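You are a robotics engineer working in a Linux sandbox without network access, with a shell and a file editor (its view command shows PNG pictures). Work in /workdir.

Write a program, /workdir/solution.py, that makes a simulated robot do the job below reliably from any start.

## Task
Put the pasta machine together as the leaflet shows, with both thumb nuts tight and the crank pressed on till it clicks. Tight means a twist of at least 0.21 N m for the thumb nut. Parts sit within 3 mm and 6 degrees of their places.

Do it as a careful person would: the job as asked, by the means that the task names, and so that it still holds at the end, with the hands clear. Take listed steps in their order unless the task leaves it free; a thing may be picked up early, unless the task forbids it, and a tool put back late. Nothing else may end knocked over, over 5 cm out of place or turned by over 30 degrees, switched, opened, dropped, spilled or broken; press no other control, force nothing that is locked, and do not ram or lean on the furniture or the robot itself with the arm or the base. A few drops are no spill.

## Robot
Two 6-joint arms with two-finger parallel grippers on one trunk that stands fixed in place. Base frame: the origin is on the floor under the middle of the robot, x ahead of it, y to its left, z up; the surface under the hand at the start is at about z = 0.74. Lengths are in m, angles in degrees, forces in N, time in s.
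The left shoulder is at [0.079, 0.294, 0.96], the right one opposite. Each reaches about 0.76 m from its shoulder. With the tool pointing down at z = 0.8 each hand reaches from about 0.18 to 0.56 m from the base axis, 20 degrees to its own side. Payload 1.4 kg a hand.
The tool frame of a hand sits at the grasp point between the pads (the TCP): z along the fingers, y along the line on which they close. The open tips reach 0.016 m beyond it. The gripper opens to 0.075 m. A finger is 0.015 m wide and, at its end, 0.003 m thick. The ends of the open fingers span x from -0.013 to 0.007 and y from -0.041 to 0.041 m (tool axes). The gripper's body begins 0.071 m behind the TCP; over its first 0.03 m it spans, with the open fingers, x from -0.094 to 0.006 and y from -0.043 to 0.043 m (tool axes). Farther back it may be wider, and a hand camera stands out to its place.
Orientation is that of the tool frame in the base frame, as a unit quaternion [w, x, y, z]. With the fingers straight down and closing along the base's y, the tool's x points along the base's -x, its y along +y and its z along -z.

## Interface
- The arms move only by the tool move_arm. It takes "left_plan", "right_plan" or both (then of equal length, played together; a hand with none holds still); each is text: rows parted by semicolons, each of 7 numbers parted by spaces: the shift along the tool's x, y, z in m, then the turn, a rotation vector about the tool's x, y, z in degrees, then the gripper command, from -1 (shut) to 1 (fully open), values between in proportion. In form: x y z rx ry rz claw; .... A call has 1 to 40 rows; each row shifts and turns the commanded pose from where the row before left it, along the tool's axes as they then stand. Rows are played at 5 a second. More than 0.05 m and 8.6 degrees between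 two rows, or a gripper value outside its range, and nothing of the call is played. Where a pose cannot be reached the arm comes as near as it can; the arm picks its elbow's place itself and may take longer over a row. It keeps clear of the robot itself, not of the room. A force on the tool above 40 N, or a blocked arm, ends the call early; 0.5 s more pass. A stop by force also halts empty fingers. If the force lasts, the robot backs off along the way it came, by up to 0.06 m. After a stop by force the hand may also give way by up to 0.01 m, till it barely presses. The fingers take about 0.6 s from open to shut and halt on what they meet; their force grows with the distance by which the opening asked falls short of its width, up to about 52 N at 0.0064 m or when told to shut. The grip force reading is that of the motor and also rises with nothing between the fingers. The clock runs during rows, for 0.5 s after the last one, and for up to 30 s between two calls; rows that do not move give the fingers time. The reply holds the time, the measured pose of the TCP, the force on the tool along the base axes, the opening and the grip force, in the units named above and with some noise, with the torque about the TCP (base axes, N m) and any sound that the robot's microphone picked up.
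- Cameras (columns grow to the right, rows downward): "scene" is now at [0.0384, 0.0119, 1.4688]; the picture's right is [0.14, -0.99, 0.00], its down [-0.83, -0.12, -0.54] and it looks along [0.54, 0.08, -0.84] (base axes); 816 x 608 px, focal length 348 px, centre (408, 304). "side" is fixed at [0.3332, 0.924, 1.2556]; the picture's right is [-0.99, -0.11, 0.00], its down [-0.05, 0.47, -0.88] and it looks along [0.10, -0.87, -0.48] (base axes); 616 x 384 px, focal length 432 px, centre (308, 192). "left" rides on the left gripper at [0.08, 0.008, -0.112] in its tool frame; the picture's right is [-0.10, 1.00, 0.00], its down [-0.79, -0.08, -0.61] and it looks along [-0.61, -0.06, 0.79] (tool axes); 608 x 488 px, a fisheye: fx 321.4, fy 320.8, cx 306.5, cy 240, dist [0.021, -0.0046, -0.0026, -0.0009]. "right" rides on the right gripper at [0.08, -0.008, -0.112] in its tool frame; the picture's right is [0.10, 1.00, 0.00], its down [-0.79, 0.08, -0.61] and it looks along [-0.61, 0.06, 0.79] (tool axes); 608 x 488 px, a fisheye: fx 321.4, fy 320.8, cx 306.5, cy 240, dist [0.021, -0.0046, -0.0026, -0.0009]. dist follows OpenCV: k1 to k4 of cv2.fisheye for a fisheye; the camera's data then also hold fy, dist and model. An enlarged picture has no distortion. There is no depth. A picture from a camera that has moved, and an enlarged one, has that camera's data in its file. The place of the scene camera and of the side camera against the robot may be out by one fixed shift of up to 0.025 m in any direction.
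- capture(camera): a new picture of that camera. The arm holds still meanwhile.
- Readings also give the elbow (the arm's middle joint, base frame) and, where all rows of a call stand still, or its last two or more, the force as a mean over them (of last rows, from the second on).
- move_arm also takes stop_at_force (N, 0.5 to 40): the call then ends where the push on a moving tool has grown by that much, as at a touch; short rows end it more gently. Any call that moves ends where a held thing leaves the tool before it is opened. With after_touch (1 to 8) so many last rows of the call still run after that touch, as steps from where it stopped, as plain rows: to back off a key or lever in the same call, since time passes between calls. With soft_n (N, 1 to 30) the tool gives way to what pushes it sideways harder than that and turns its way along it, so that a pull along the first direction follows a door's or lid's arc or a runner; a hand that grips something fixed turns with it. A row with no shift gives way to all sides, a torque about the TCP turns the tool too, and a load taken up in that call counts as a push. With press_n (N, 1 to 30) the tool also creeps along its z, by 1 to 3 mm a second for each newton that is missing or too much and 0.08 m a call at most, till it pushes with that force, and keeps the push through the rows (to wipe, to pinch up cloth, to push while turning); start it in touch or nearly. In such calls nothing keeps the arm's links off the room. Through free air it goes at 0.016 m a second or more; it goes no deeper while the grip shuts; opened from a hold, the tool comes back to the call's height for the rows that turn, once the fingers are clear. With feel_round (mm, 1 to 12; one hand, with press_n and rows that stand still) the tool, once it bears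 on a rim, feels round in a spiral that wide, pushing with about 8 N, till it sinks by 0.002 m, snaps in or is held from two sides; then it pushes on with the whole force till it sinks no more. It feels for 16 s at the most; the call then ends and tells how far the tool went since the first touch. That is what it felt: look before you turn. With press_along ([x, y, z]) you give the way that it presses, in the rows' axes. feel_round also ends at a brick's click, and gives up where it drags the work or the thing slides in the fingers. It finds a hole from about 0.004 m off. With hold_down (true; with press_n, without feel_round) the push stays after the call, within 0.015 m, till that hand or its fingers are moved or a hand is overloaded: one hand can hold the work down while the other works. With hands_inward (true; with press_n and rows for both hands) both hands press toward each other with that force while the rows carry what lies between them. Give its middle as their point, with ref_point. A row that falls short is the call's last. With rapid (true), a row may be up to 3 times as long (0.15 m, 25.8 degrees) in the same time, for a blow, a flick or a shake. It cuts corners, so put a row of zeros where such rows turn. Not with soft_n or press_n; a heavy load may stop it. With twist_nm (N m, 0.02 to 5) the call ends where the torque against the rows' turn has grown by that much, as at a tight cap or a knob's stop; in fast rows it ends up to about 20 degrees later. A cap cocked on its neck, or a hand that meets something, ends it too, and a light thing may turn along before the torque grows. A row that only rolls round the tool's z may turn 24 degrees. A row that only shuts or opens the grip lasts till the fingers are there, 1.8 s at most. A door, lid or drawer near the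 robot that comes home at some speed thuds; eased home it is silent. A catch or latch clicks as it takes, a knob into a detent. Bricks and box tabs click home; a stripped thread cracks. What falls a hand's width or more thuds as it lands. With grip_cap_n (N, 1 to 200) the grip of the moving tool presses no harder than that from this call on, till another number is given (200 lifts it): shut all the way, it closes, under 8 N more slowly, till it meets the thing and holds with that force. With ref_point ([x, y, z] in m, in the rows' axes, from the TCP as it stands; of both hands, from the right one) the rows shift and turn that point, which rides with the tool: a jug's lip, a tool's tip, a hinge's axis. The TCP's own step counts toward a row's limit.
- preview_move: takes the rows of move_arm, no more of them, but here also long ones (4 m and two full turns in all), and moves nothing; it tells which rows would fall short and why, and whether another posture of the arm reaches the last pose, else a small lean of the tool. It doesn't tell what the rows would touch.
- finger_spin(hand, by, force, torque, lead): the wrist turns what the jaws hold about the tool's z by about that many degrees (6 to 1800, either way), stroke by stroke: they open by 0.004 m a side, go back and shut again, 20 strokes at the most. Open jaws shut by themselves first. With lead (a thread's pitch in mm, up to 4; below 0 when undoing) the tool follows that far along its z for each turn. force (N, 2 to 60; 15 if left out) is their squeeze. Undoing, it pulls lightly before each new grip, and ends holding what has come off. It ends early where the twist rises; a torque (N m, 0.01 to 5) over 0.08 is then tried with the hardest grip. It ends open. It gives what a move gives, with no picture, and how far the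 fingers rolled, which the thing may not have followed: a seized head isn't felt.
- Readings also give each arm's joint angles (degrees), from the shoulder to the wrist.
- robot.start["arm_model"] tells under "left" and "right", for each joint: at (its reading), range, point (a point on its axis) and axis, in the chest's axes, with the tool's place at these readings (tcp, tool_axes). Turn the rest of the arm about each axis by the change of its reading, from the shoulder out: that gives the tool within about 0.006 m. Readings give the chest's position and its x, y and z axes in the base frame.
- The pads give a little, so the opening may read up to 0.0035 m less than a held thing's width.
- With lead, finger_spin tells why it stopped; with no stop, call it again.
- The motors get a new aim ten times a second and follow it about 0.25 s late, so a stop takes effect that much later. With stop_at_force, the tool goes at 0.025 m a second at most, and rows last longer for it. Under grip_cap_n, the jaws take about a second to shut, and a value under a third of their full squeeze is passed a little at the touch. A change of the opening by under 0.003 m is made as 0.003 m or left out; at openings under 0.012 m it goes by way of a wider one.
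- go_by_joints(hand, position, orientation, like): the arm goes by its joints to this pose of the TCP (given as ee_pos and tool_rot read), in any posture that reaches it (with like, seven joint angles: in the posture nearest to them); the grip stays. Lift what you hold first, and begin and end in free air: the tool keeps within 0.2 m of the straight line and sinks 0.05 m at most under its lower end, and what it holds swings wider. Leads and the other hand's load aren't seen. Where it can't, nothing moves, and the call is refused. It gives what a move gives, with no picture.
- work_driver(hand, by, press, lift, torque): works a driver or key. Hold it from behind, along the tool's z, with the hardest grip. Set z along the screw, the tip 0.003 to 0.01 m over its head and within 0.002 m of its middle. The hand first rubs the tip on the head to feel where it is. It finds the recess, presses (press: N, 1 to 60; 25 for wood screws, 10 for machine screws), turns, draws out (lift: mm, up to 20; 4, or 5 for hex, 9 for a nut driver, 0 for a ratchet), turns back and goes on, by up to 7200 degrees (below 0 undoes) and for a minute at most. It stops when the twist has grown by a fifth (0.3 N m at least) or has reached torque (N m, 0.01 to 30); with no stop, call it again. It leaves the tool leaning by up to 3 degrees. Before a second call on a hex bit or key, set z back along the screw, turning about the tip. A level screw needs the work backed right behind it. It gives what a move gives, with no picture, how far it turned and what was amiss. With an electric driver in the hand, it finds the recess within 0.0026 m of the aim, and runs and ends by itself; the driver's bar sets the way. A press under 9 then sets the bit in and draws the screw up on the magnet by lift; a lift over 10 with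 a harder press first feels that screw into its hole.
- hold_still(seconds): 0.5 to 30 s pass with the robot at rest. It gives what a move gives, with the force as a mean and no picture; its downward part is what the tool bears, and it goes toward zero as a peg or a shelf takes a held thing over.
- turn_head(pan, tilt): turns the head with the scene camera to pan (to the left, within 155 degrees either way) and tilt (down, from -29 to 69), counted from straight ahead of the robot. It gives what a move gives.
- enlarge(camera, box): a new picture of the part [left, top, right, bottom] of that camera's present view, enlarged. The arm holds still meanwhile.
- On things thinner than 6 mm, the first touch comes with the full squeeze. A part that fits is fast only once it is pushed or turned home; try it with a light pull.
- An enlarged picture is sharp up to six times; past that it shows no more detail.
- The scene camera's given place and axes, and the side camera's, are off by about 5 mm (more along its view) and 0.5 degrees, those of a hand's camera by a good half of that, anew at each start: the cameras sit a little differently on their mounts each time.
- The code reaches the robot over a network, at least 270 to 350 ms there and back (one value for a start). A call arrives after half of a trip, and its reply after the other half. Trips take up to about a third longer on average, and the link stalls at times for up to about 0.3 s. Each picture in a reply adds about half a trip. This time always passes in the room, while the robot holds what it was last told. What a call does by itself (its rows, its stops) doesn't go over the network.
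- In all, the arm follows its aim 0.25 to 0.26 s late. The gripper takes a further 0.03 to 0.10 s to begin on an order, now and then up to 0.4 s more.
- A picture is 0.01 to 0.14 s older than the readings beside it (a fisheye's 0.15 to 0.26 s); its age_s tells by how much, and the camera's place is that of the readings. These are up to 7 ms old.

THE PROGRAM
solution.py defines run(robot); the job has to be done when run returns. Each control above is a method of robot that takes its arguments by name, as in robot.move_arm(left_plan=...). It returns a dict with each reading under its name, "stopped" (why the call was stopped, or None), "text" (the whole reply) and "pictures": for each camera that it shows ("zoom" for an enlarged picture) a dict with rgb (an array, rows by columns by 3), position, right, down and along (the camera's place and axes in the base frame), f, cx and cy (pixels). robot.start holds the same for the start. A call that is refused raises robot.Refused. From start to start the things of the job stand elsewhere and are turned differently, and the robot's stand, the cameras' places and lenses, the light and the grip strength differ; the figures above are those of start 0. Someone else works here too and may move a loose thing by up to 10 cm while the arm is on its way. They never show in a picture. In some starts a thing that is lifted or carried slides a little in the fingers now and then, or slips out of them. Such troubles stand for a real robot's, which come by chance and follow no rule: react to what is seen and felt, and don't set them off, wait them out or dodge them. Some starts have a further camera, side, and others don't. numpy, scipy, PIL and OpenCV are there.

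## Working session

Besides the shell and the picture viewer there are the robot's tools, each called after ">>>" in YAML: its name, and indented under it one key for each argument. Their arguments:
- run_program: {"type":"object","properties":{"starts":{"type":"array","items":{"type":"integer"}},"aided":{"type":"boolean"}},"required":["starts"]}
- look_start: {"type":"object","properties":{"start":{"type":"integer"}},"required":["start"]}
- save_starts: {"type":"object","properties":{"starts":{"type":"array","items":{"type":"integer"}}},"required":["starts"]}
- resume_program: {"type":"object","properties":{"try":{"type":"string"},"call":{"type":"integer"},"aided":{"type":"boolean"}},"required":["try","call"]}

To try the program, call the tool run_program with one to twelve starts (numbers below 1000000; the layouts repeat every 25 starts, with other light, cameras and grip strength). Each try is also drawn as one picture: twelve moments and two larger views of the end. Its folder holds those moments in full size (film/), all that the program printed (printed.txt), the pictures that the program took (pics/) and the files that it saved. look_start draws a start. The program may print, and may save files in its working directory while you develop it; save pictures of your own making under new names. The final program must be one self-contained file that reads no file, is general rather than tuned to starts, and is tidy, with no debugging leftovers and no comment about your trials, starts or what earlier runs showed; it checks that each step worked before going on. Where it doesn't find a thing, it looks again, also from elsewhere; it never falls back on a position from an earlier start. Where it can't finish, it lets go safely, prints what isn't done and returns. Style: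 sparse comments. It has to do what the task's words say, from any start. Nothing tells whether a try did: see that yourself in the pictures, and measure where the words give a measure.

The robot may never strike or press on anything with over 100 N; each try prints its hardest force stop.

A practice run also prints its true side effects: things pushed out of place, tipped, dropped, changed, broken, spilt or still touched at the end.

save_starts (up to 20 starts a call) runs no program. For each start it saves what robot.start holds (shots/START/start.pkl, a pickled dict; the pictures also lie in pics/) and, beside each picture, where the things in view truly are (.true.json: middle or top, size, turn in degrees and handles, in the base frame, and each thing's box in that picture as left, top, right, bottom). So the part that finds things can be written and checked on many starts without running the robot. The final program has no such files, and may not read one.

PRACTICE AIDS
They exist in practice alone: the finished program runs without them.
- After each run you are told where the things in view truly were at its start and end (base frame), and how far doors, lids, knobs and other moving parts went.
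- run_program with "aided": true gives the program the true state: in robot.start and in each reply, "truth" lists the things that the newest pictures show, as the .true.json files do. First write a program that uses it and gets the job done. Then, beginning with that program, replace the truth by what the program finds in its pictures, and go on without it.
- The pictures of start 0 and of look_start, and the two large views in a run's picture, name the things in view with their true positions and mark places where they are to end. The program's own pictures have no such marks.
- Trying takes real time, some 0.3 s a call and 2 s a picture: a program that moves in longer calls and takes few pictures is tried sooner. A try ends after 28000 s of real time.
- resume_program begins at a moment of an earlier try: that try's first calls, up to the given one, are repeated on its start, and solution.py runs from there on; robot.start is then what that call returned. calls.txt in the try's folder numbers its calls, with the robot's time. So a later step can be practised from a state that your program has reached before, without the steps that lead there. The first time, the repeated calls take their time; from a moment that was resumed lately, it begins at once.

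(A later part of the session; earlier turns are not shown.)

```bash
cd /workdir; cat src/40_arm.py src/70_moves.py
```

```text
# ---------------------------------------------------------------- moving and looking

class Trouble(Exception):
    """A move or a check has failed; the step may be tried again."""


class Link:
    def __init__(self, robot):
        self.robot, self.reading, self.clicks = robot, dict(robot.start), 0

    def call(self, control, **arguments):
        try:
            reply = getattr(self.robot, control)(**arguments)
        except self.robot.Refused as refusal:
            raise Trouble(f"{control} was refused: {refusal}") from refusal
        self.clicks += any(sound in str(reply.get("heard")) for sound in ("snap", "click"))
        self.reading.update({key: value for key, value in reply.items() if key != "pictures"})
        return reply

    def picture(self, camera, box=None):
        if box is None:
            return self.call("capture", camera=camera)["pictures"][camera]
        return self.call("enlarge", camera=camera, box=[int(v) for v in box])["pictures"]["zoom"]


class Arm(Linkage):
    """An arm with its calibration: a shift of the base, joint offsets, and the camera's seat on the hand."""

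    SPREAD = np.r_[[0.012] * 3, [1.5] * 3, [4] * 3, [0.0025] * 3, [0.006] * 3]
    PLAY, STICK = 0.15, 0.2

    def __init__(self, link, name):
        super().__init__(link.robot.start, name)
        self.link, self.name = link, name
        self.errors, self.calibrated = np.zeros(15), False
        self.read = self.reading()
        self.command, self.sag, self.way, self.slack = self.read.copy(), np.zeros(6), np.zeros(6), 0.0
        self.lens = View(link.robot.start["pictures"][name])
        self.mount = inv(self.forward(self.read)) @ self.lens.pose
        self.tints, self.claw, self.load = [], 1.0, None

    def value(self, key):
        return np.array(self.link.reading[f"{self.name}_{key}"])

    def reading(self):
        """The joint angles, sharpened by the tool's pose, which is read more finely."""
        q = self.from_listed(self.value("joint angles"))
        T = pose(Rotation.from_quat(np.roll(self.value("tool_rot"), -1)).as_matrix(), self.value("ee_pos"))
        back, weights = inv(self.forward(q)), np.repeat([1e4, 1e3], 3)
        J = np.array([untwist(back @ A) * weights / 0.01 for A in self.forward(q + 0.01 * np.eye(6))]).T
        return q + np.linalg.solve(J.T @ J + np.eye(6) / 0.04 ** 2, J.T @ (untwist(back @ T) * weights))

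    def update(self):
        before, self.read = self.read, self.reading()
        self.slack = float(np.clip(self.slack - (self.read - before)[0], -self.PLAY, self.PLAY))

    @property
    def q(self):
        return self.read + self.slack * np.eye(6)[0]

    @property
    def opening(self):
        return float(self.value("finger_gap"))

    def tool_at(self, q, errors=None):
        errors = self.errors if errors is None else errors
        return shift(errors[:3]) @ self.forward(q + errors[3:9])

    def camera_at(self, q, errors=None):
        errors = self.errors if errors is None else errors
        return self.tool_at(q, errors) @ self.mount @ twist(errors[9:])

    @property
    def pose(self):
        return self.tool_at(self.q)

    def bodies(self, q=None):
        q = self.q if q is None else q
        return [*zip(LINKS, self.chain(q)), (Shape(hand_shape(self.opening).solids + CAMERA), self.tool_at(q))]

    def solve(self, T):
        q, margin = self.inverse(shift(-self.errors[:3]) @ T)
        q = q - self.errors[3:9]
        return q, np.where(margin > -90, self.margin(q), -90)

    def rows(self, commands):
        """The rows that lead through commanded joint angles, each with the angles at its end."""
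        last = self.command
        for q in np.clip(commands, self.low + 0.2, self.high - 0.2):
            for n in itertools.count(1):
                between = np.linspace(last, q, n + 1)
                poses = self.forward(between)
                steps = np.array([untwist(inv(A) @ B) for A, B in zip(poses, poses[1:])])
                steps[:, 3:] = np.degrees(steps[:, 3:])
                if np.all(np.linalg.norm(steps.reshape(-1, 2, 3), axis=2) < (0.045, 8.3)):
                    break
            yield from zip((" ".join(f"{v:.6f}" for v in (*step, self.claw)) for step in steps), between[1:])
            last = q

    def play(self, commands):
        """Plays commanded joint angles, and tells why that was cut short, if it was."""
        rows = list(self.rows(commands))
        for first in range(0, len(rows), 40):
            texts, aims = zip(*rows[first:first + 40])
            give = self.command - self.read
            reply = self.link.call("move_arm", **{f"{self.name}_plan": "; ".join(texts)})
            self.update()
            self.command = aims[-1]
            track(self)  #dev
            stopped = reply["stopped"] or next((key for key in reply if "out of reach" in key), None)
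            if stopped:
                self.command = self.read + (self.sag + self.bearing(self.read) if reply["stopped"] else give)
                self.way = np.zeros(6)
                return stopped
        return None

    def follow(self, path, forces=None):
        """Takes the joints along a path, leading each by its sag, its friction, and the forces to exert on the way."""
        commands, last = [], self.q
        for q, exerted in zip(path, forces or itertools.repeat(())):
            self.way = np.where(np.abs(q - last) > 0.06, np.sign(q - last), self.way)
            commands.append(q + self.sag + self.lead() + self.bearing(q, exerted))
            last = q
        return self.play(commands)

    def bearing(self, q, forces=()):
        if self.load:
            kind = self.load.part.kind
            forces = [*forces, (WEIGHTS[kind.name] * Z, apply(self.load.pose, kind.shape.middle))]
        return sum(self.deflection(q, force, point) for force, point in forces)

    def lead(self):
        return self.way * (self.STICK + self.PLAY * np.eye(6)[0])

    def twist(self):
        """The torque about the roll joint, by how far it trails its command."""
        return float(((self.command - self.read - self.sag - self.lead()) * self.STIFFNESS)[5])

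    def joints(self, poses):
        q, margin = self.solve(np.asarray(poses))
        if np.min(margin) < 0.5:
            raise Trouble(f"out of the {self.name} arm's reach")
        return q

    def straight(self, T, step=0.02, start=None):
        """Joint angles along the straight way to a pose."""
        start = self.pose if start is None else start
        distance, degrees = gap(start, T)
        n = int(max(distance / step, degrees / 7)) + 1
        return self.joints([blend(start, T, (i + 1) / n) for i in range(n)])

    def run(self, path, within=2 * MM, tries=3):
        """Follows a path through free air and corrects the end by the readings."""
        drift = self.sag - np.clip(self.sag, -0.7, 0.7)
        self.sag, self.command = self.sag - drift, self.command - drift
        goal, sag, before = path[-1], self.sag, np.inf
        for _ in range(tries):
            stopped = self.follow(path)
            distance, degrees = gap(self.pose, self.tool_at(goal))
            if stopped or distance > max(0.7 * before, within + 6 * MM):
                self.sag = sag
                self.follow([self.q])
                raise Trouble(f"the {self.name} arm was stopped: {stopped or 'something is in its way'}")
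            miss, before, path = goal - self.q, distance, [goal]
            self.sag = self.sag + np.clip(miss, -3, 3) * np.where(np.abs(miss) > 0.3, 1, 0.7)
            if distance < within and degrees < 0.6 + 300 * within:
                return

    def go(self, T, within=2 * MM, step=0.02, tries=3):
        self.run(self.straight(T, step), within, tries)

    def bear(self, q, force, rows=2):
        """Pushes with the finger tips from a posture."""
        return self.follow([q] * rows, [[(force, TIP)]] * rows)

    def touch(self, T, direction, beyond, step=0.004):
        """Moves to a pose at which something should be met, and aims a little beyond it."""
        return self.follow(self.straight(shift(direction * beyond) @ T, step))

    def set_opening(self, opening):
        self.claw = float(np.clip(2 * opening / FULL_GAP - 1, -1, 1))

    def openings(self):
        """The least and the greatest opening on the way to the one asked for."""
        return sorted([self.opening, self.opening if self.load else (self.claw + 1) / 2 * FULL_GAP])

    def grip(self, opening):
        self.set_opening(opening)
        self.play([self.command])

    def look(self, points=None):
        """A picture from the hand, enlarged round some points, and the hand as it stands in it."""
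        box = None
        if points is not None:
            pixels = self.lens.placed(self.camera_at(self.q)).pixels(points)
            size = np.array(self.lens.image.shape[1::-1])
            middle = np.clip((pixels.min(0) + pixels.max(0)) / 2, 70, size - 70)
            half = np.clip(np.ptp(pixels, axis=0) / 2 + 8, 55, 190)
            box = [*np.maximum(middle - half, 0), *np.minimum(middle + half, size)]
        picture = self.link.picture(self.name, box)
        self.update()
        view = View(picture, 95 * np.median(self.tints, 0), True)
        return view.placed(self.camera_at(self.q)), (hand_shape(self.opening), self.pose)

    def calibrate(self, sights, shape, F):
        """Fits the errors to sights of a shape at pose F: joint angles with its pose as the camera saw it."""
        def residuals(scaled):
            rows = [scaled]
            for q, seen in sights:
                M = self.camera_at(q, scaled * self.SPREAD) @ seen
                rows += [(apply(M, shape.middle) - apply(F, shape.middle)) / (0.8 * MM), logm(M @ inv(F)) / 0.003]
            return np.concatenate(rows)

        best = least_squares(residuals, self.errors / self.SPREAD, loss="soft_l1", f_scale=2.5)
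        self.errors = best.x * self.SPREAD
        return best.fun[15:].reshape(-1, 6)
# ---------------------------------------------------------------- getting about


class Mover:
    """Both arms in the scene: free ways, parking, and calibration on the frame."""

    def __init__(self, robot):
        self.link, self.scene = Link(robot), Scene()
        self.arms = [Arm(self.link, "left"), Arm(self.link, "right")]
        self.pan = robot.start["head pan, tilt"][0]

    def surroundings(self, arm, place, others=(), **spacing):
        held = [arm.load.part] if arm.load else []
        return np.vstack([self.scene.points(place, *held, **spacing), gather(others, place, 0, 1.2), [(0, 0, 9)]])

    def rooms(self, arm, path, points):
        """How far the forearm, the hand and its load keep from things along a path."""
        tools, frames, tree = arm.tool_at(path), arm.chain(path), cKDTree(points)
        room = np.min([tree.query((frames[i] @ np.r_[centre, 1])[:, :3])[0] - r for i, centre, r in BULGES], 0)
        points = points[np.all(np.abs(points - tools[:, :3, 3].mean(0)) < np.ptp(tools[:, :3, 3], axis=0) + 0.25, axis=1)]
        room = np.minimum(room, clearance(tools, *arm.openings(), points))
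        lowest = extremes(tools, arm.openings()[1])[..., 2].min(1)
        if arm.load:
            shape, poses = arm.load.part.kind.shape, tools @ arm.load.pose
            for i, M in enumerate(poses):
                near = points[np.linalg.norm(points - apply(M, shape.middle), axis=1) < shape.size / 2 + 0.03]
                room[i] = min(room[i], shape.distance(apply(inv(M), near)).min(initial=1))
                lowest[i] = min(lowest[i], apply(M, shape.skin(10 * MM))[:, 2].min())
        return np.minimum(room, lowest - MAT_Z)

    def leeway(self, arm, T, way, points):
        """Postures along a straight way from a tool pose, as far as the arm reaches and comes no nearer to things."""
        path, margins = arm.solve(np.array([shift(way * t) @ T for t in np.linspace(0, 1, int(norm(way) / 0.01) + 2)]))
        rooms = self.rooms(arm, path, points)
        good = (margins > min(2, margins[0] - 0.3)) & (rooms > np.minimum(np.maximum.accumulate(rooms), 6 * MM) - 2.5 * MM)
        count = max(np.cumprod(good & (margins > 0.6)).sum(), 1)
        return path[:count], rooms[:count]

    def backed(self, arm, T, direction, distance):
        """The posture for a tool pose that is moved along a direction as far as may be, up to a distance."""
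        arm.joints(T)
        return self.leeway(arm, T, direction * distance, self.surroundings(arm, T[:3, 3]))[0][-1]

    def withdraw(self, arm, direction, distance, within=8 * MM):
        path = self.leeway(arm, arm.pose, direction * distance, self.surroundings(arm, arm.pose[:3, 3]))[0]
        arm.run(path[1:] if len(path) > 1 else [arm.q], within)

    def way_out(self, arm, q, wanted, others):
        """A straight way from a posture to where the hand has room, and the room at both its ends."""
        T = arm.tool_at(q)
        points = self.surroundings(arm, T[:3, 3], others, far=0.45)
        best, rooms = q[None], self.rooms(arm, q[None], points)
        sideways = spin(2, np.arange(0, 360, 45))[:, :3, 0]
        for way in unit([Z, -T[:3, 2], Z - T[:3, 2], *(sideways + 1.5 * Z), *(sideways + 0.2 * Z)]):
            if rooms[-1] > wanted - 3 * MM:
                break
            path, found = self.leeway(arm, T, 0.12 * way, points)
            end = np.minimum(found, wanted).argmax() + 1
            if found[end - 1] > rooms[-1] + 2 * MM:
                best, rooms = path[:end], found[:end]
        return best, rooms[0], rooms[-1]

    def move(self, arm, goal, within, others=()):
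        """Goes by joints: straight out of and into tight places, and raised as far as it takes to pass over things."""
        wanted, best = 0.024 if arm.calibrated else 0.028, (-np.inf, None)
        (out, _, leaving), (back, there, arriving) = (self.way_out(arm, q, wanted, others) for q in (arm.q, goal))
        if there < 0:
            raise Trouble(f"no room for the {arm.name} arm")
        ends, points = np.array([out[-1], back[-1]]), self.surroundings(arm, arm.base, others, near=0, far=1.2)
        for rises in sorted(itertools.product((0, 4, 9, 15, 23, 33), repeat=2), key=lambda r: sum(r) + max(r) / 9):
            knots = [ends[0], *(np.clip(q + rise * np.array([0, -1, 0, 1, 0, 0]), arm.low + 3, arm.high - 3) if rise else q
                                for q, rise in zip(ends, rises)), ends[1]]
            path = np.vstack([np.linspace(a, b, int(np.abs((b - a) * [3, 3, 2, 1.2, 1, 1]).max() / 6) + 2)[1:]
                              for a, b in zip(knots, knots[1:])])
            offs = np.linalg.norm(arm.tool_at(path)[:, None, :3, 3] - arm.tool_at(ends)[:, :3, 3], axis=2)
            needed = np.minimum(wanted, (np.array([leaving, arriving]) - 3 * MM + 0.15 * offs).min(1))
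            spare = (self.rooms(arm, path, points) - needed).min()
            if spare > best[0]:
                best = (spare, [knots[i] for i in (1, 2) if rises[i - 1]])
            if spare > 0:
                break
        note("way", arm.name, len(out), leaving / MM, len(back), there / MM, arriving / MM, best[0] / MM, len(best[1]))  #dev
        if best[0] < -0.01:
            raise Trouble(f"no free way for the {arm.name} arm")
        corners = [*out[1:][-1:], *(q for knot in best[1] for q in (knot, knot))]
        arm.run([*out[1:], *corners, back[-1]], within if len(back) == 1 else max(within, 6 * MM))
        if len(back) > 1:
            arm.run(back[-2::-1], within)

    def travel(self, arm, goal, within=6 * MM):
        for other in self.arms:
            if other is not arm:
                self.park(other)
        self.move(arm, goal, within)

    def park(self, arm, bearing=95, fold=(0, 12, 76)):
        goal = np.clip([self.pan + (bearing if arm.name == "left" else -bearing), *fold, 0, 0], arm.low + 6, arm.high - 6)
        if np.abs(goal - arm.q).max() > 8:
            self.move(arm, goal, 0.03)

    def overview(self, take):
        """A picture from the head, and the arms in it; an arm that hides the mats is moved and painted out."""
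        for arm in self.arms:
            self.park(arm)
        picture, shown = take(), []
        view = View(picture)
        centre = np.mean(self.scene.mats, 0)[:3, 3] if self.scene.mats else view.on_plane(view.centre, MAT_Z)[0]
        grid = np.stack(np.meshgrid(np.linspace(-0.17, 0.17, 12), np.linspace(-0.46, 0.46, 30), [0]), -1).reshape(-1, 3)
        eye = view.pose[:3, 3]
        rays = unit(centre + apply(turn(Z, self.pan), grid) - eye)
        for arm in self.arms:
            if np.mean(trace(arm.bodies(), eye, rays)[3] >= 0) < 0.08:
                shown += arm.bodies()
                continue
            hidden = covered(view, arm.bodies()) > 0
            self.park(arm, -60, (27, -25, 72))
            second = take()["rgb"]
            hidden &= covered(view, arm.bodies()) == 0
            gain = np.median(((picture["rgb"][::8, ::8] + 1.0) / (second[::8, ::8] + 1.0)).reshape(-1, 3), 0)
            picture = {**picture, "rgb": np.where(hidden[..., None], np.uint8(np.clip(second * gain, 0, 255)), picture["rgb"])}
        return picture, shown

    def survey(self):
        if self.scene.frame is None:
            self.find_bench()
        corners = np.c_[np.tile(self.scene.region, (2, 1)), np.repeat([TABLE_Z, TABLE_Z + 0.1], 4)]
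        picture, arms = self.overview(lambda: stitch(self.link, corners))
        self.scene.read(View(picture, self.scene.white), arms)

    def locate_frame(self):
        scene = self.scene
        for arm in self.arms:
            self.park(arm)
        view = View(self.link.picture("scene"), scene.white).placed(scene.eye)
        pixels = view.pixels(padded(FRAME, scene.frame, 0.06))
        box = np.clip([*pixels.min(0), *pixels.max(0)], 0, np.tile(view.image.shape[1::-1], 2))
        view = View(self.link.picture("scene", box), scene.white).placed(scene.eye)
        scene.sight_frame(view)
        show("located", view, [(FRAME, scene.frame)], [], scene.frame[:2, 3] / MM, heading(scene.frame[:3, 0]))  #dev

    def find_bench(self):
        first, tilt = self.link.reading["head pan, tilt"]
        for pan in (0, 0, -20, 20, -45, 45):
            if pan:
                self.link.call("turn_head", pan=first + pan, tilt=tilt)
            self.pan, self.scene = first + pan, Scene()
            if self.scene.find_bench(self.overview(lambda: self.link.picture("scene"))[0]):
                self.pan = heading(self.scene.bench[:3, 0])
                return
        raise Trouble("the frame and the mats were not found")

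    def views(self, arm, middle, count):
        """Postures, as unlike each other as may be, from which the hand's camera sees a point."""
        random, n = np.random.default_rng(len(self.scene.failures)), 6000
        toward = unit(np.c_[random.uniform(-1.3, 1.3, (n, 2)), -np.ones(n)])
        distances = random.uniform(0.23, 0.42, n)
        right = unit(np.cross(random.normal(size=(n, 3)), toward))
        cameras = np.tile(np.eye(4), (n, 1, 1))
        cameras[:, :3] = np.stack([right, np.cross(toward, right), toward, middle - toward * distances[:, None]], -1)
        tools = cameras @ spin(0, random.uniform(-28, -12, n)) @ spin(1, random.uniform(-15, 15, n)) @ inv(arm.mount)
        q, margins = arm.solve(tools)
        good = (margins > 12) & (extremes(tools, FULL_GAP)[..., 2].min(1) > TABLE_Z + 0.21) & (lean_of(tools) < 60)
        good &= trace(self.scene.bodies() if count == 1 else [], middle, -toward)[3] < 0
        good[good] = clearance(tools[good], FULL_GAP, FULL_GAP, gather(self.scene.fixtures, middle, 0, 0.6)) > 0.025
        q, chosen = q[good], []
        near = np.exp(-8 * distances[good])
        for _ in range(count if len(q) >= count else 0):
            apart = [np.linalg.norm((q - other) * [2, 1.5, 1.5, 1, 1.3, 0.6], axis=1) for other in chosen]
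            chosen.append(q[np.argmax(near * (np.min(apart, 0) if apart else 1 / (9 + lean_of(tools[good]))))])
        return chosen[:1] + sorted(chosen[1:], key=lambda q: q[5])

    def hunt(self, kind):
        """Looks for a part with the hands' cameras, first where the head's view is blocked."""
        scene, eye, spots = self.scene, self.scene.eye[:3, 3], []
        corner, across, along = scene.region[0], scene.region[1] - scene.region[0], scene.region[3] - scene.region[0]
        for u, v in itertools.product(*(np.linspace(0.07, norm(side) - 0.07, int(norm(side) / 0.17) + 1) for side in (across, along))):
            spot = np.r_[corner + u * unit(across) + v * unit(along), MAT_Z + 0.01]
            ring = np.c_[circle(spot, 0.06), np.full(24, spot[2])]
            hidden = np.mean(trace(scene.bodies(), eye, unit(ring - eye))[3] >= 0)
            spots.append((norm(spot[:2] - scene.region.mean(0)) / 2 - hidden - (scene.floor(spot) > TABLE_Z) / 2, spot))
        scene.phantoms = []
        for _, spot in sorted(spots, key=lambda entry: entry[0]):
            arms = sorted(self.arms, key=lambda arm: norm(arm.base - spot))
            for arm, q in itertools.islice(((arm, q) for arm in arms for q in self.views(arm, spot, 1)), 1):
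                arm.claw = 1.0
                self.travel(arm, q, 0.02)
                view, hand = arm.look(spot + 0.12 * CUBE * (1, 1, 0.2))
                found = scene.collect(view, kind, 1, circle(spot, 0.14), [hand], least=kind.least + 0.06)
                show("hunt", view, [part.body for part in found], [hand], kind.name, spot, [part.merit for part in found])  #dev
                if found:
                    return
        raise Trouble(f"no {kind.name} was found")

    def sight(self, arm, view, hand, reach):
        """The frame's pose as a picture from the hand shows it."""
        scene = self.scene
        others = [hand, *(part.body for part in scene.parts if norm(part.middle - scene.frame[:3, 3]) < 0.3)]
        spread = np.repeat([reach / MM, reach / MM / 5], 3)
        found = refine(view, FRAME, scene.frame, spread, others, reach, max(reach / 9, 1.5 * MM))
        return fit(view, FRAME, found.pose, spread, others, MM, anchor=scene.frame) if reach > 0.012 else found

    def calibrate(self, arm):
        scene, sights, arm.errors = self.scene, [], np.zeros(15)
        arm.tints = arm.tints or [scene.white / scene.white[1]]
        for q in self.views(arm, apply(scene.frame, FRAME.middle), 8):
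            self.travel(arm, q, 0.02)
            self.link.call("hold_still", seconds=0.5)
            view, hand = arm.look(apply(scene.frame, FRAME.corners))
            found = self.sight(arm, view, hand, 0.045 if len(sights) < 4 else 0.015)
            show("cal", view, [(FRAME, found.pose)], [hand], found.support, gap(found.pose, scene.frame))  #dev
            if found.support > 0.4:
                sights.append((arm.q, inv(view.pose) @ found.pose))
                misses = arm.calibrate(sights, FRAME, scene.frame)
        arm.calibrated = len(sights) >= 5 and np.median(np.linalg.norm(misses, axis=1)) < 4
        note("calibrated", arm.name, len(sights), arm.errors[:3] / MM, arm.errors[3:9], arm.errors[9:] / MM, sights and np.linalg.norm(misses, axis=1))  #dev
        if not arm.calibrated:
            scene.failures.append(arm.pose)
            raise Trouble(f"the {arm.name} hand's camera does not agree with the head's")

    def balance(self, arm, view, others):
        """Sets a picture's white by the mats in it, and keeps their tint for the hand's other pictures."""
        size = view.image.shape[1::-1]
        pixels = np.stack(np.meshgrid(*(np.linspace(8, n - 8, 24) for n in size)), -1).reshape(-1, 2)
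        seen = view.shows(pixels) & (self.scene.floor(view.on_plane(pixels, MAT_Z), 0.012) > TABLE_Z)
        seen &= trace(others, view.pose[:3, 3], view.rays(pixels))[3] < 0
        if seen.sum() > 100:
            view.white = np.median(view.colours(pixels[seen]), 0) + 1
            arm.tints.append(view.white / view.white[1])
```

```bash
cd /workdir; cat -n src/75_hands.py
```

```text
     1	# ---------------------------------------------------------------- taking, laying down, and sliding the frame
     2	
     3	def padded(shape, M, margin):
     4	    return apply(M, shape.corners + margin * np.sign(shape.corners - shape.middle))
     5	
     6	
     7	class Handler(Mover):
     8	    def backed(self, arm, T, direction, distance):
     9	        """A tool pose moved along a direction, as far as the arm reaches up to a distance."""
    10	        poses = np.array([shift(direction * d) @ T for d in np.linspace(distance, 0, 7)])
    11	        return poses[np.argmax(arm.solve(poses)[1] > 2)]
    12	
    13	    def neighbours(self, part, radius=0.16):
    14	        return [(shape, M) for shape, M in self.scene.bodies(part)
    15	                if shape.bound.distance(apply(inv(M), [part.middle]))[0] < radius]
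    16	
    17	    def spot(self, arm, part):
    18	        """Looks at a loose part from the hand, corrects its pose, and tells whether it was there."""
    19	        kind, shape, scene = part.kind, part.kind.shape, self.scene
    20	        view, hand = arm.look(padded(shape, part.pose, 0.012))
    21	        others = [hand, *self.neighbours(part)]
    22	        self.balance(arm, view, [part.body, *others])
    23	        found = refine(view, shape, part.pose, (12, 12, 2, 6, 6, 8), others, 0.018, enough=0.55)
    24	        merit, M = merit_of(view, shape, found, others), found.pose
    25	        pixel = view.pixels(apply(M, shape.middle))[0]
    26	        for enough, tilt, slanted, margin in ((0.7, 8, False, 0.07), (0.5, 15, True, 0.12)):
    27	            if merit < enough:
    28	                rival, N = identify(view, kind, pixel, scene.floor, others, tilt, slanted)
    29	                merit, M = (rival, N) if rival > merit + margin else (merit, M)
    30	        show("spot", view, [(shape, M)], others, kind.name, merit, found.support, (apply(M, shape.middle) - part.middle) / MM, gap(kind.nearest(M, part.pose), part.pose)[1])  #dev
    31	        if merit < kind.least or (merit < 0.45 and mistaken(view, kind, merit, M, scene.floor, others)):
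    32	            return False
    33	        part.pose, part.merit = scene.settled(kind, kind.nearest(M, part.pose), view.pose[:3, 3]), merit
    34	        return True
    35	
    36	    def take(self, arm, part, grip, T):
    37	        """Looks at a part, takes it by the grip of this number near the tool pose T, and lifts it."""
    38	        width = GRIPS[part.kind.name].widths[grip]
    39	        arm.claw = 1.0
    40	        self.travel(arm, arm.joints(self.backed(arm, T, -T[:3, 2], STAND_OFF)), 4 * MM)
    41	        if not self.spot(arm, part):
    42	            self.scene.phantoms.append((part.kind, part.middle))
    43	            raise Trouble(f"the {part.kind.name} is not where it was seen")
    44	        options = takings(self.scene, [arm], part)
    45	        apart = np.linalg.norm((options.tools - T)[:, :3, :3], axis=(1, 2))
    46	        costs = np.where((options.index == grip) & (apart < 0.6), options.rated[0] + 4 * apart, np.inf)
    47	        if not np.isfinite(costs.min(initial=np.inf)) or gap(options.tools[costs.argmin()], T)[0] > 0.02:
    48	            raise Trouble(f"the {part.kind.name} lies otherwise than planned for")
    49	        T, like = options.tools[costs.argmin()], options.parts[costs.argmin()]
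    50	        openings = np.minimum(width + TAKE_GAP + np.arange(0, 15, 2) * MM, FULL_GAP)
    51	        tools, skin = np.array([T] * len(openings)), apply(part.pose, part.kind.shape.skin(2 * MM))
    52	        rooms = [clearance(tools, openings, openings, points) for points in (skin, self.scene.points(part.middle, part))]
    53	        arm.set_opening(openings[np.argmax(np.minimum(np.min(rooms, 0), 6 * MM))])
    54	        arm.go(T @ shift(-0.022 * Z), 1.5 * MM)
    55	        arm.go(T, 1.2 * MM, 0.008)
    56	        note("at grip", untwist(inv(T) @ arm.pose)[:3] / MM, arm.sag)  #dev
    57	        arm.grip(0)
    58	        note("gripped", arm.opening / MM, width / MM, untwist(inv(T) @ arm.pose)[:3] / MM)  #dev
    59	        if not -5 * MM < arm.opening - width < 2.5 * MM:
    60	            self.let_go(arm, width + TAKE_GAP)
    61	            raise Trouble(f"the {part.kind.name} was not gripped")
    62	        part.pose = like
    63	        held = inv(arm.pose) @ like
    64	        planned = inv(GRIPS[part.kind.name].tools[grip])
    65	        arm.load = Load(part, self.squared(held, planned), arm.opening, arm.pose, like)
    66	        arm.go(self.backed(arm, arm.pose, Z, LIFT), 4 * MM, 0.012)
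    67	        note("lifted", arm.opening / MM, arm.sag, arm.value("ft_force"))  #dev
    68	        self.check_load(arm)
    69	
    70	    @staticmethod
    71	    def squared(held, planned):
    72	        """A part's pose in the hand, once the fingers have turned and centred it."""
    73	        M = swing(held[:3, :3] @ planned[1, :3], Y) @ held
    74	        return shift(-apply(M, inv(planned)[:3, 3])[1] * Y) @ M
    75	
    76	    def check_load(self, arm):
    77	        part = arm.load.part
    78	        if arm.opening < arm.load.width - 3.5 * MM:
    79	            arm.load = None
    80	            self.scene.parts.remove(part)
    81	            raise Trouble(f"the {part.kind.name} has slipped out of the hand")
    82	        part.pose = arm.pose @ arm.load.pose
    83	
    84	    def study_load(self, arm, view=None, bodies=()):
    85	        """Measures how the part sits in the hand."""
    86	        self.check_load(arm)
    87	        part, held = arm.load[:2]
    88	        shape = part.kind.shape
    89	        view = view or arm.look(padded(shape, arm.pose @ held, 5 * MM))[0]
    90	        view = view.placed(inv(arm.pose) @ view.pose)
    91	        others = [(hand_shape(arm.opening), UPRIGHT), *((other, inv(arm.pose) @ M) for other, M in bodies)]
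    92	        found = refine(view, shape, held, (3, 1, 3, 2, 6, 2), others, 6 * MM, MM, enough=0.55)
    93	        show("held", view, [(shape, found.pose)], others, part.kind.name, found.support, (apply(found.pose, shape.middle) - apply(held, shape.middle)) / MM, np.degrees(logm(part.kind.nearest(found.pose, held) @ inv(held))))  #dev
    94	        if found.support > 0.25:
    95	            arm.load = arm.load._replace(pose=part.kind.nearest(found.pose, held))
    96	        self.check_load(arm)
    97	        return found
    98	
    99	    def let_go(self, arm, opening, back=0.045):
   100	        """Eases the arm, opens the hand and draws it back."""
   101	        if arm.load:
   102	            arm.load.part.pose = arm.pose @ arm.load.pose
   103	        arm.load = None
   104	        arm.grip(opening)
   105	        T = arm.pose
   106	        arm.go(self.backed(arm, T, -T[:3, 2], back), 8 * MM, 0.012)
   107	
   108	    def lay(self, arm, M):
   109	        """Lays the held part down at the pose M."""
   110	        part = arm.load.part
   111	        T = M @ inv(arm.load.pose)
   112	        self.travel(arm, arm.joints(self.backed(arm, T, Z, LIFT)))
   113	        self.study_load(arm)
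   114	        T = M @ inv(arm.load.pose)
   115	        arm.go(shift(5 * MM * Z) @ T, 1.5 * MM, 0.012)
   116	        arm.touch(T, -Z, 4 * MM)
   117	        note("laid", untwist(inv(T) @ arm.pose)[:3] / MM, (arm.pose - T)[:3, 3] / MM)  #dev
   118	        self.let_go(arm, arm.load.width + TAKE_GAP, STAND_OFF)
   119	        part.pose = M
   120	
   121	    def put_back(self, arm):
   122	        """Lays the held part down where it was taken from."""
   123	        self.check_load(arm)
   124	        load = arm.load
   125	        M, skin = load.tool_before @ load.pose, load.part.kind.shape.skin()
   126	        self.lay(arm, shift(Z * (apply(load.part_before, skin)[:, 2].min() - apply(M, skin)[:, 2].min())) @ M)
   127	
   128	    def check_frame(self, arm, reach=0.02):
   129	        """Corrects the frame's pose by a picture from the hand."""
   130	        view, hand = arm.look(padded(FRAME, self.scene.frame, 0))
   131	        found = self.sight(arm, view, hand, reach)
   132	        show("frame", view, [(FRAME, found.pose)], [hand], found.support, gap(found.pose, self.scene.frame))  #dev
   133	        if found.support < 0.3:
   134	            raise Trouble("the frame is not where it was")
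   135	        self.scene.set_frame(found.pose)
   136	
   137	    def pull(self, arm, hold, poses):
   138	        """Grips a side plate and slides the frame through some poses."""
   139	        scene = self.scene
   140	        arm.claw = 1.0
   141	        T = scene.frame @ hold
   142	        self.travel(arm, arm.joints(self.backed(arm, T, Z, 0.085)))
   143	        self.check_frame(arm)
   144	        T = scene.frame @ hold
   145	        arm.set_opening(0.034)
   146	        arm.go(shift(0.04 * Z) @ T, 3 * MM)
   147	        arm.go(T, 2 * MM)
   148	        arm.grip(0)
   149	        try:
   150	            if not 7 * MM < arm.opening < 15 * MM:
   151	                raise Trouble("the frame was not gripped")
   152	            self.drag(arm, poses, np.array([-np.sign(hold[0, 3]) * FRAME.hi[0], 0, 0]))
   153	        finally:
   154	            arm.follow([arm.q] * 2)
   155	            arm.grip(0.034)
   156	            arm.go(self.backed(arm, arm.pose, Z, 0.07), 8 * MM)
   157	        self.locate_frame()
   158	
   159	    def drag(self, arm, poses, heel):
   160	        """Takes most of the weight off the gripped side, so that the frame slides on its far edge, the heel."""
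   161	        scene, held = self.scene, inv(arm.pose) @ self.scene.frame
   162	        poses = [blend(poses[max(i - 1, 0)], poses[i + 1], 0.5) for i in range(1, len(poses) - 1)] + [poses[-1]]
   163	        lift, pull, done = 11.0, 5.0, 0
   164	        for _ in range(2 * len(poses) + 6):
   165	            chunk, before = np.array(poses[done:done + 3]), scene.frame
   166	            moves = np.diff([apply(M, heel) for M in (before, *chunk)], axis=0)
   167	            forces = [[(lift * Z, np.zeros(3)), (pull * move / max(norm(move), 0.01), apply(held, heel))] for move in moves]
   168	            stopped = arm.follow(arm.joints(chunk @ inv(held)), forces)
   169	            yaw = turn(Z, heading(arm.pose[:3, 1]) - heading(inv(held)[:3, 1]))
   170	            scene.set_frame(shift(arm.pose[:3, 3]) @ yaw @ shift(-inv(held)[:3, 3]))
   171	            rise = arm.pose[2, 3] - TABLE_Z - inv(held)[2, 3]
   172	            lag = (apply(chunk[-1], heel) - apply(scene.frame, heel)) @ unit(moves[-1])
   173	            distance, degrees = gap(scene.frame, chunk[-1])
   174	            note("pulled", done, len(poses), distance / MM, degrees, rise / MM, lag / MM, lift, pull, arm.opening / MM, arm.value("ft_force"), stopped)  #dev
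   175	            if stopped or distance > 0.07:
   176	                break
   177	            lift = np.clip(lift + np.clip((3 * MM - rise) * 300, -2, 1), 5, 14)
   178	            pull = np.clip(pull + 100 * lag, 2, 9)
   179	            if done + 3 >= len(poses) and distance < 0.012 and degrees < 5:
   180	                return
   181	            done = min(done + (3 if distance < 0.025 and degrees < 15 else 2 if distance < 0.04 else 0), len(poses) - 1)
   182	        if gap(scene.frame, poses[-1])[0] > 0.02:
   183	            raise Trouble("the frame sticks")
```

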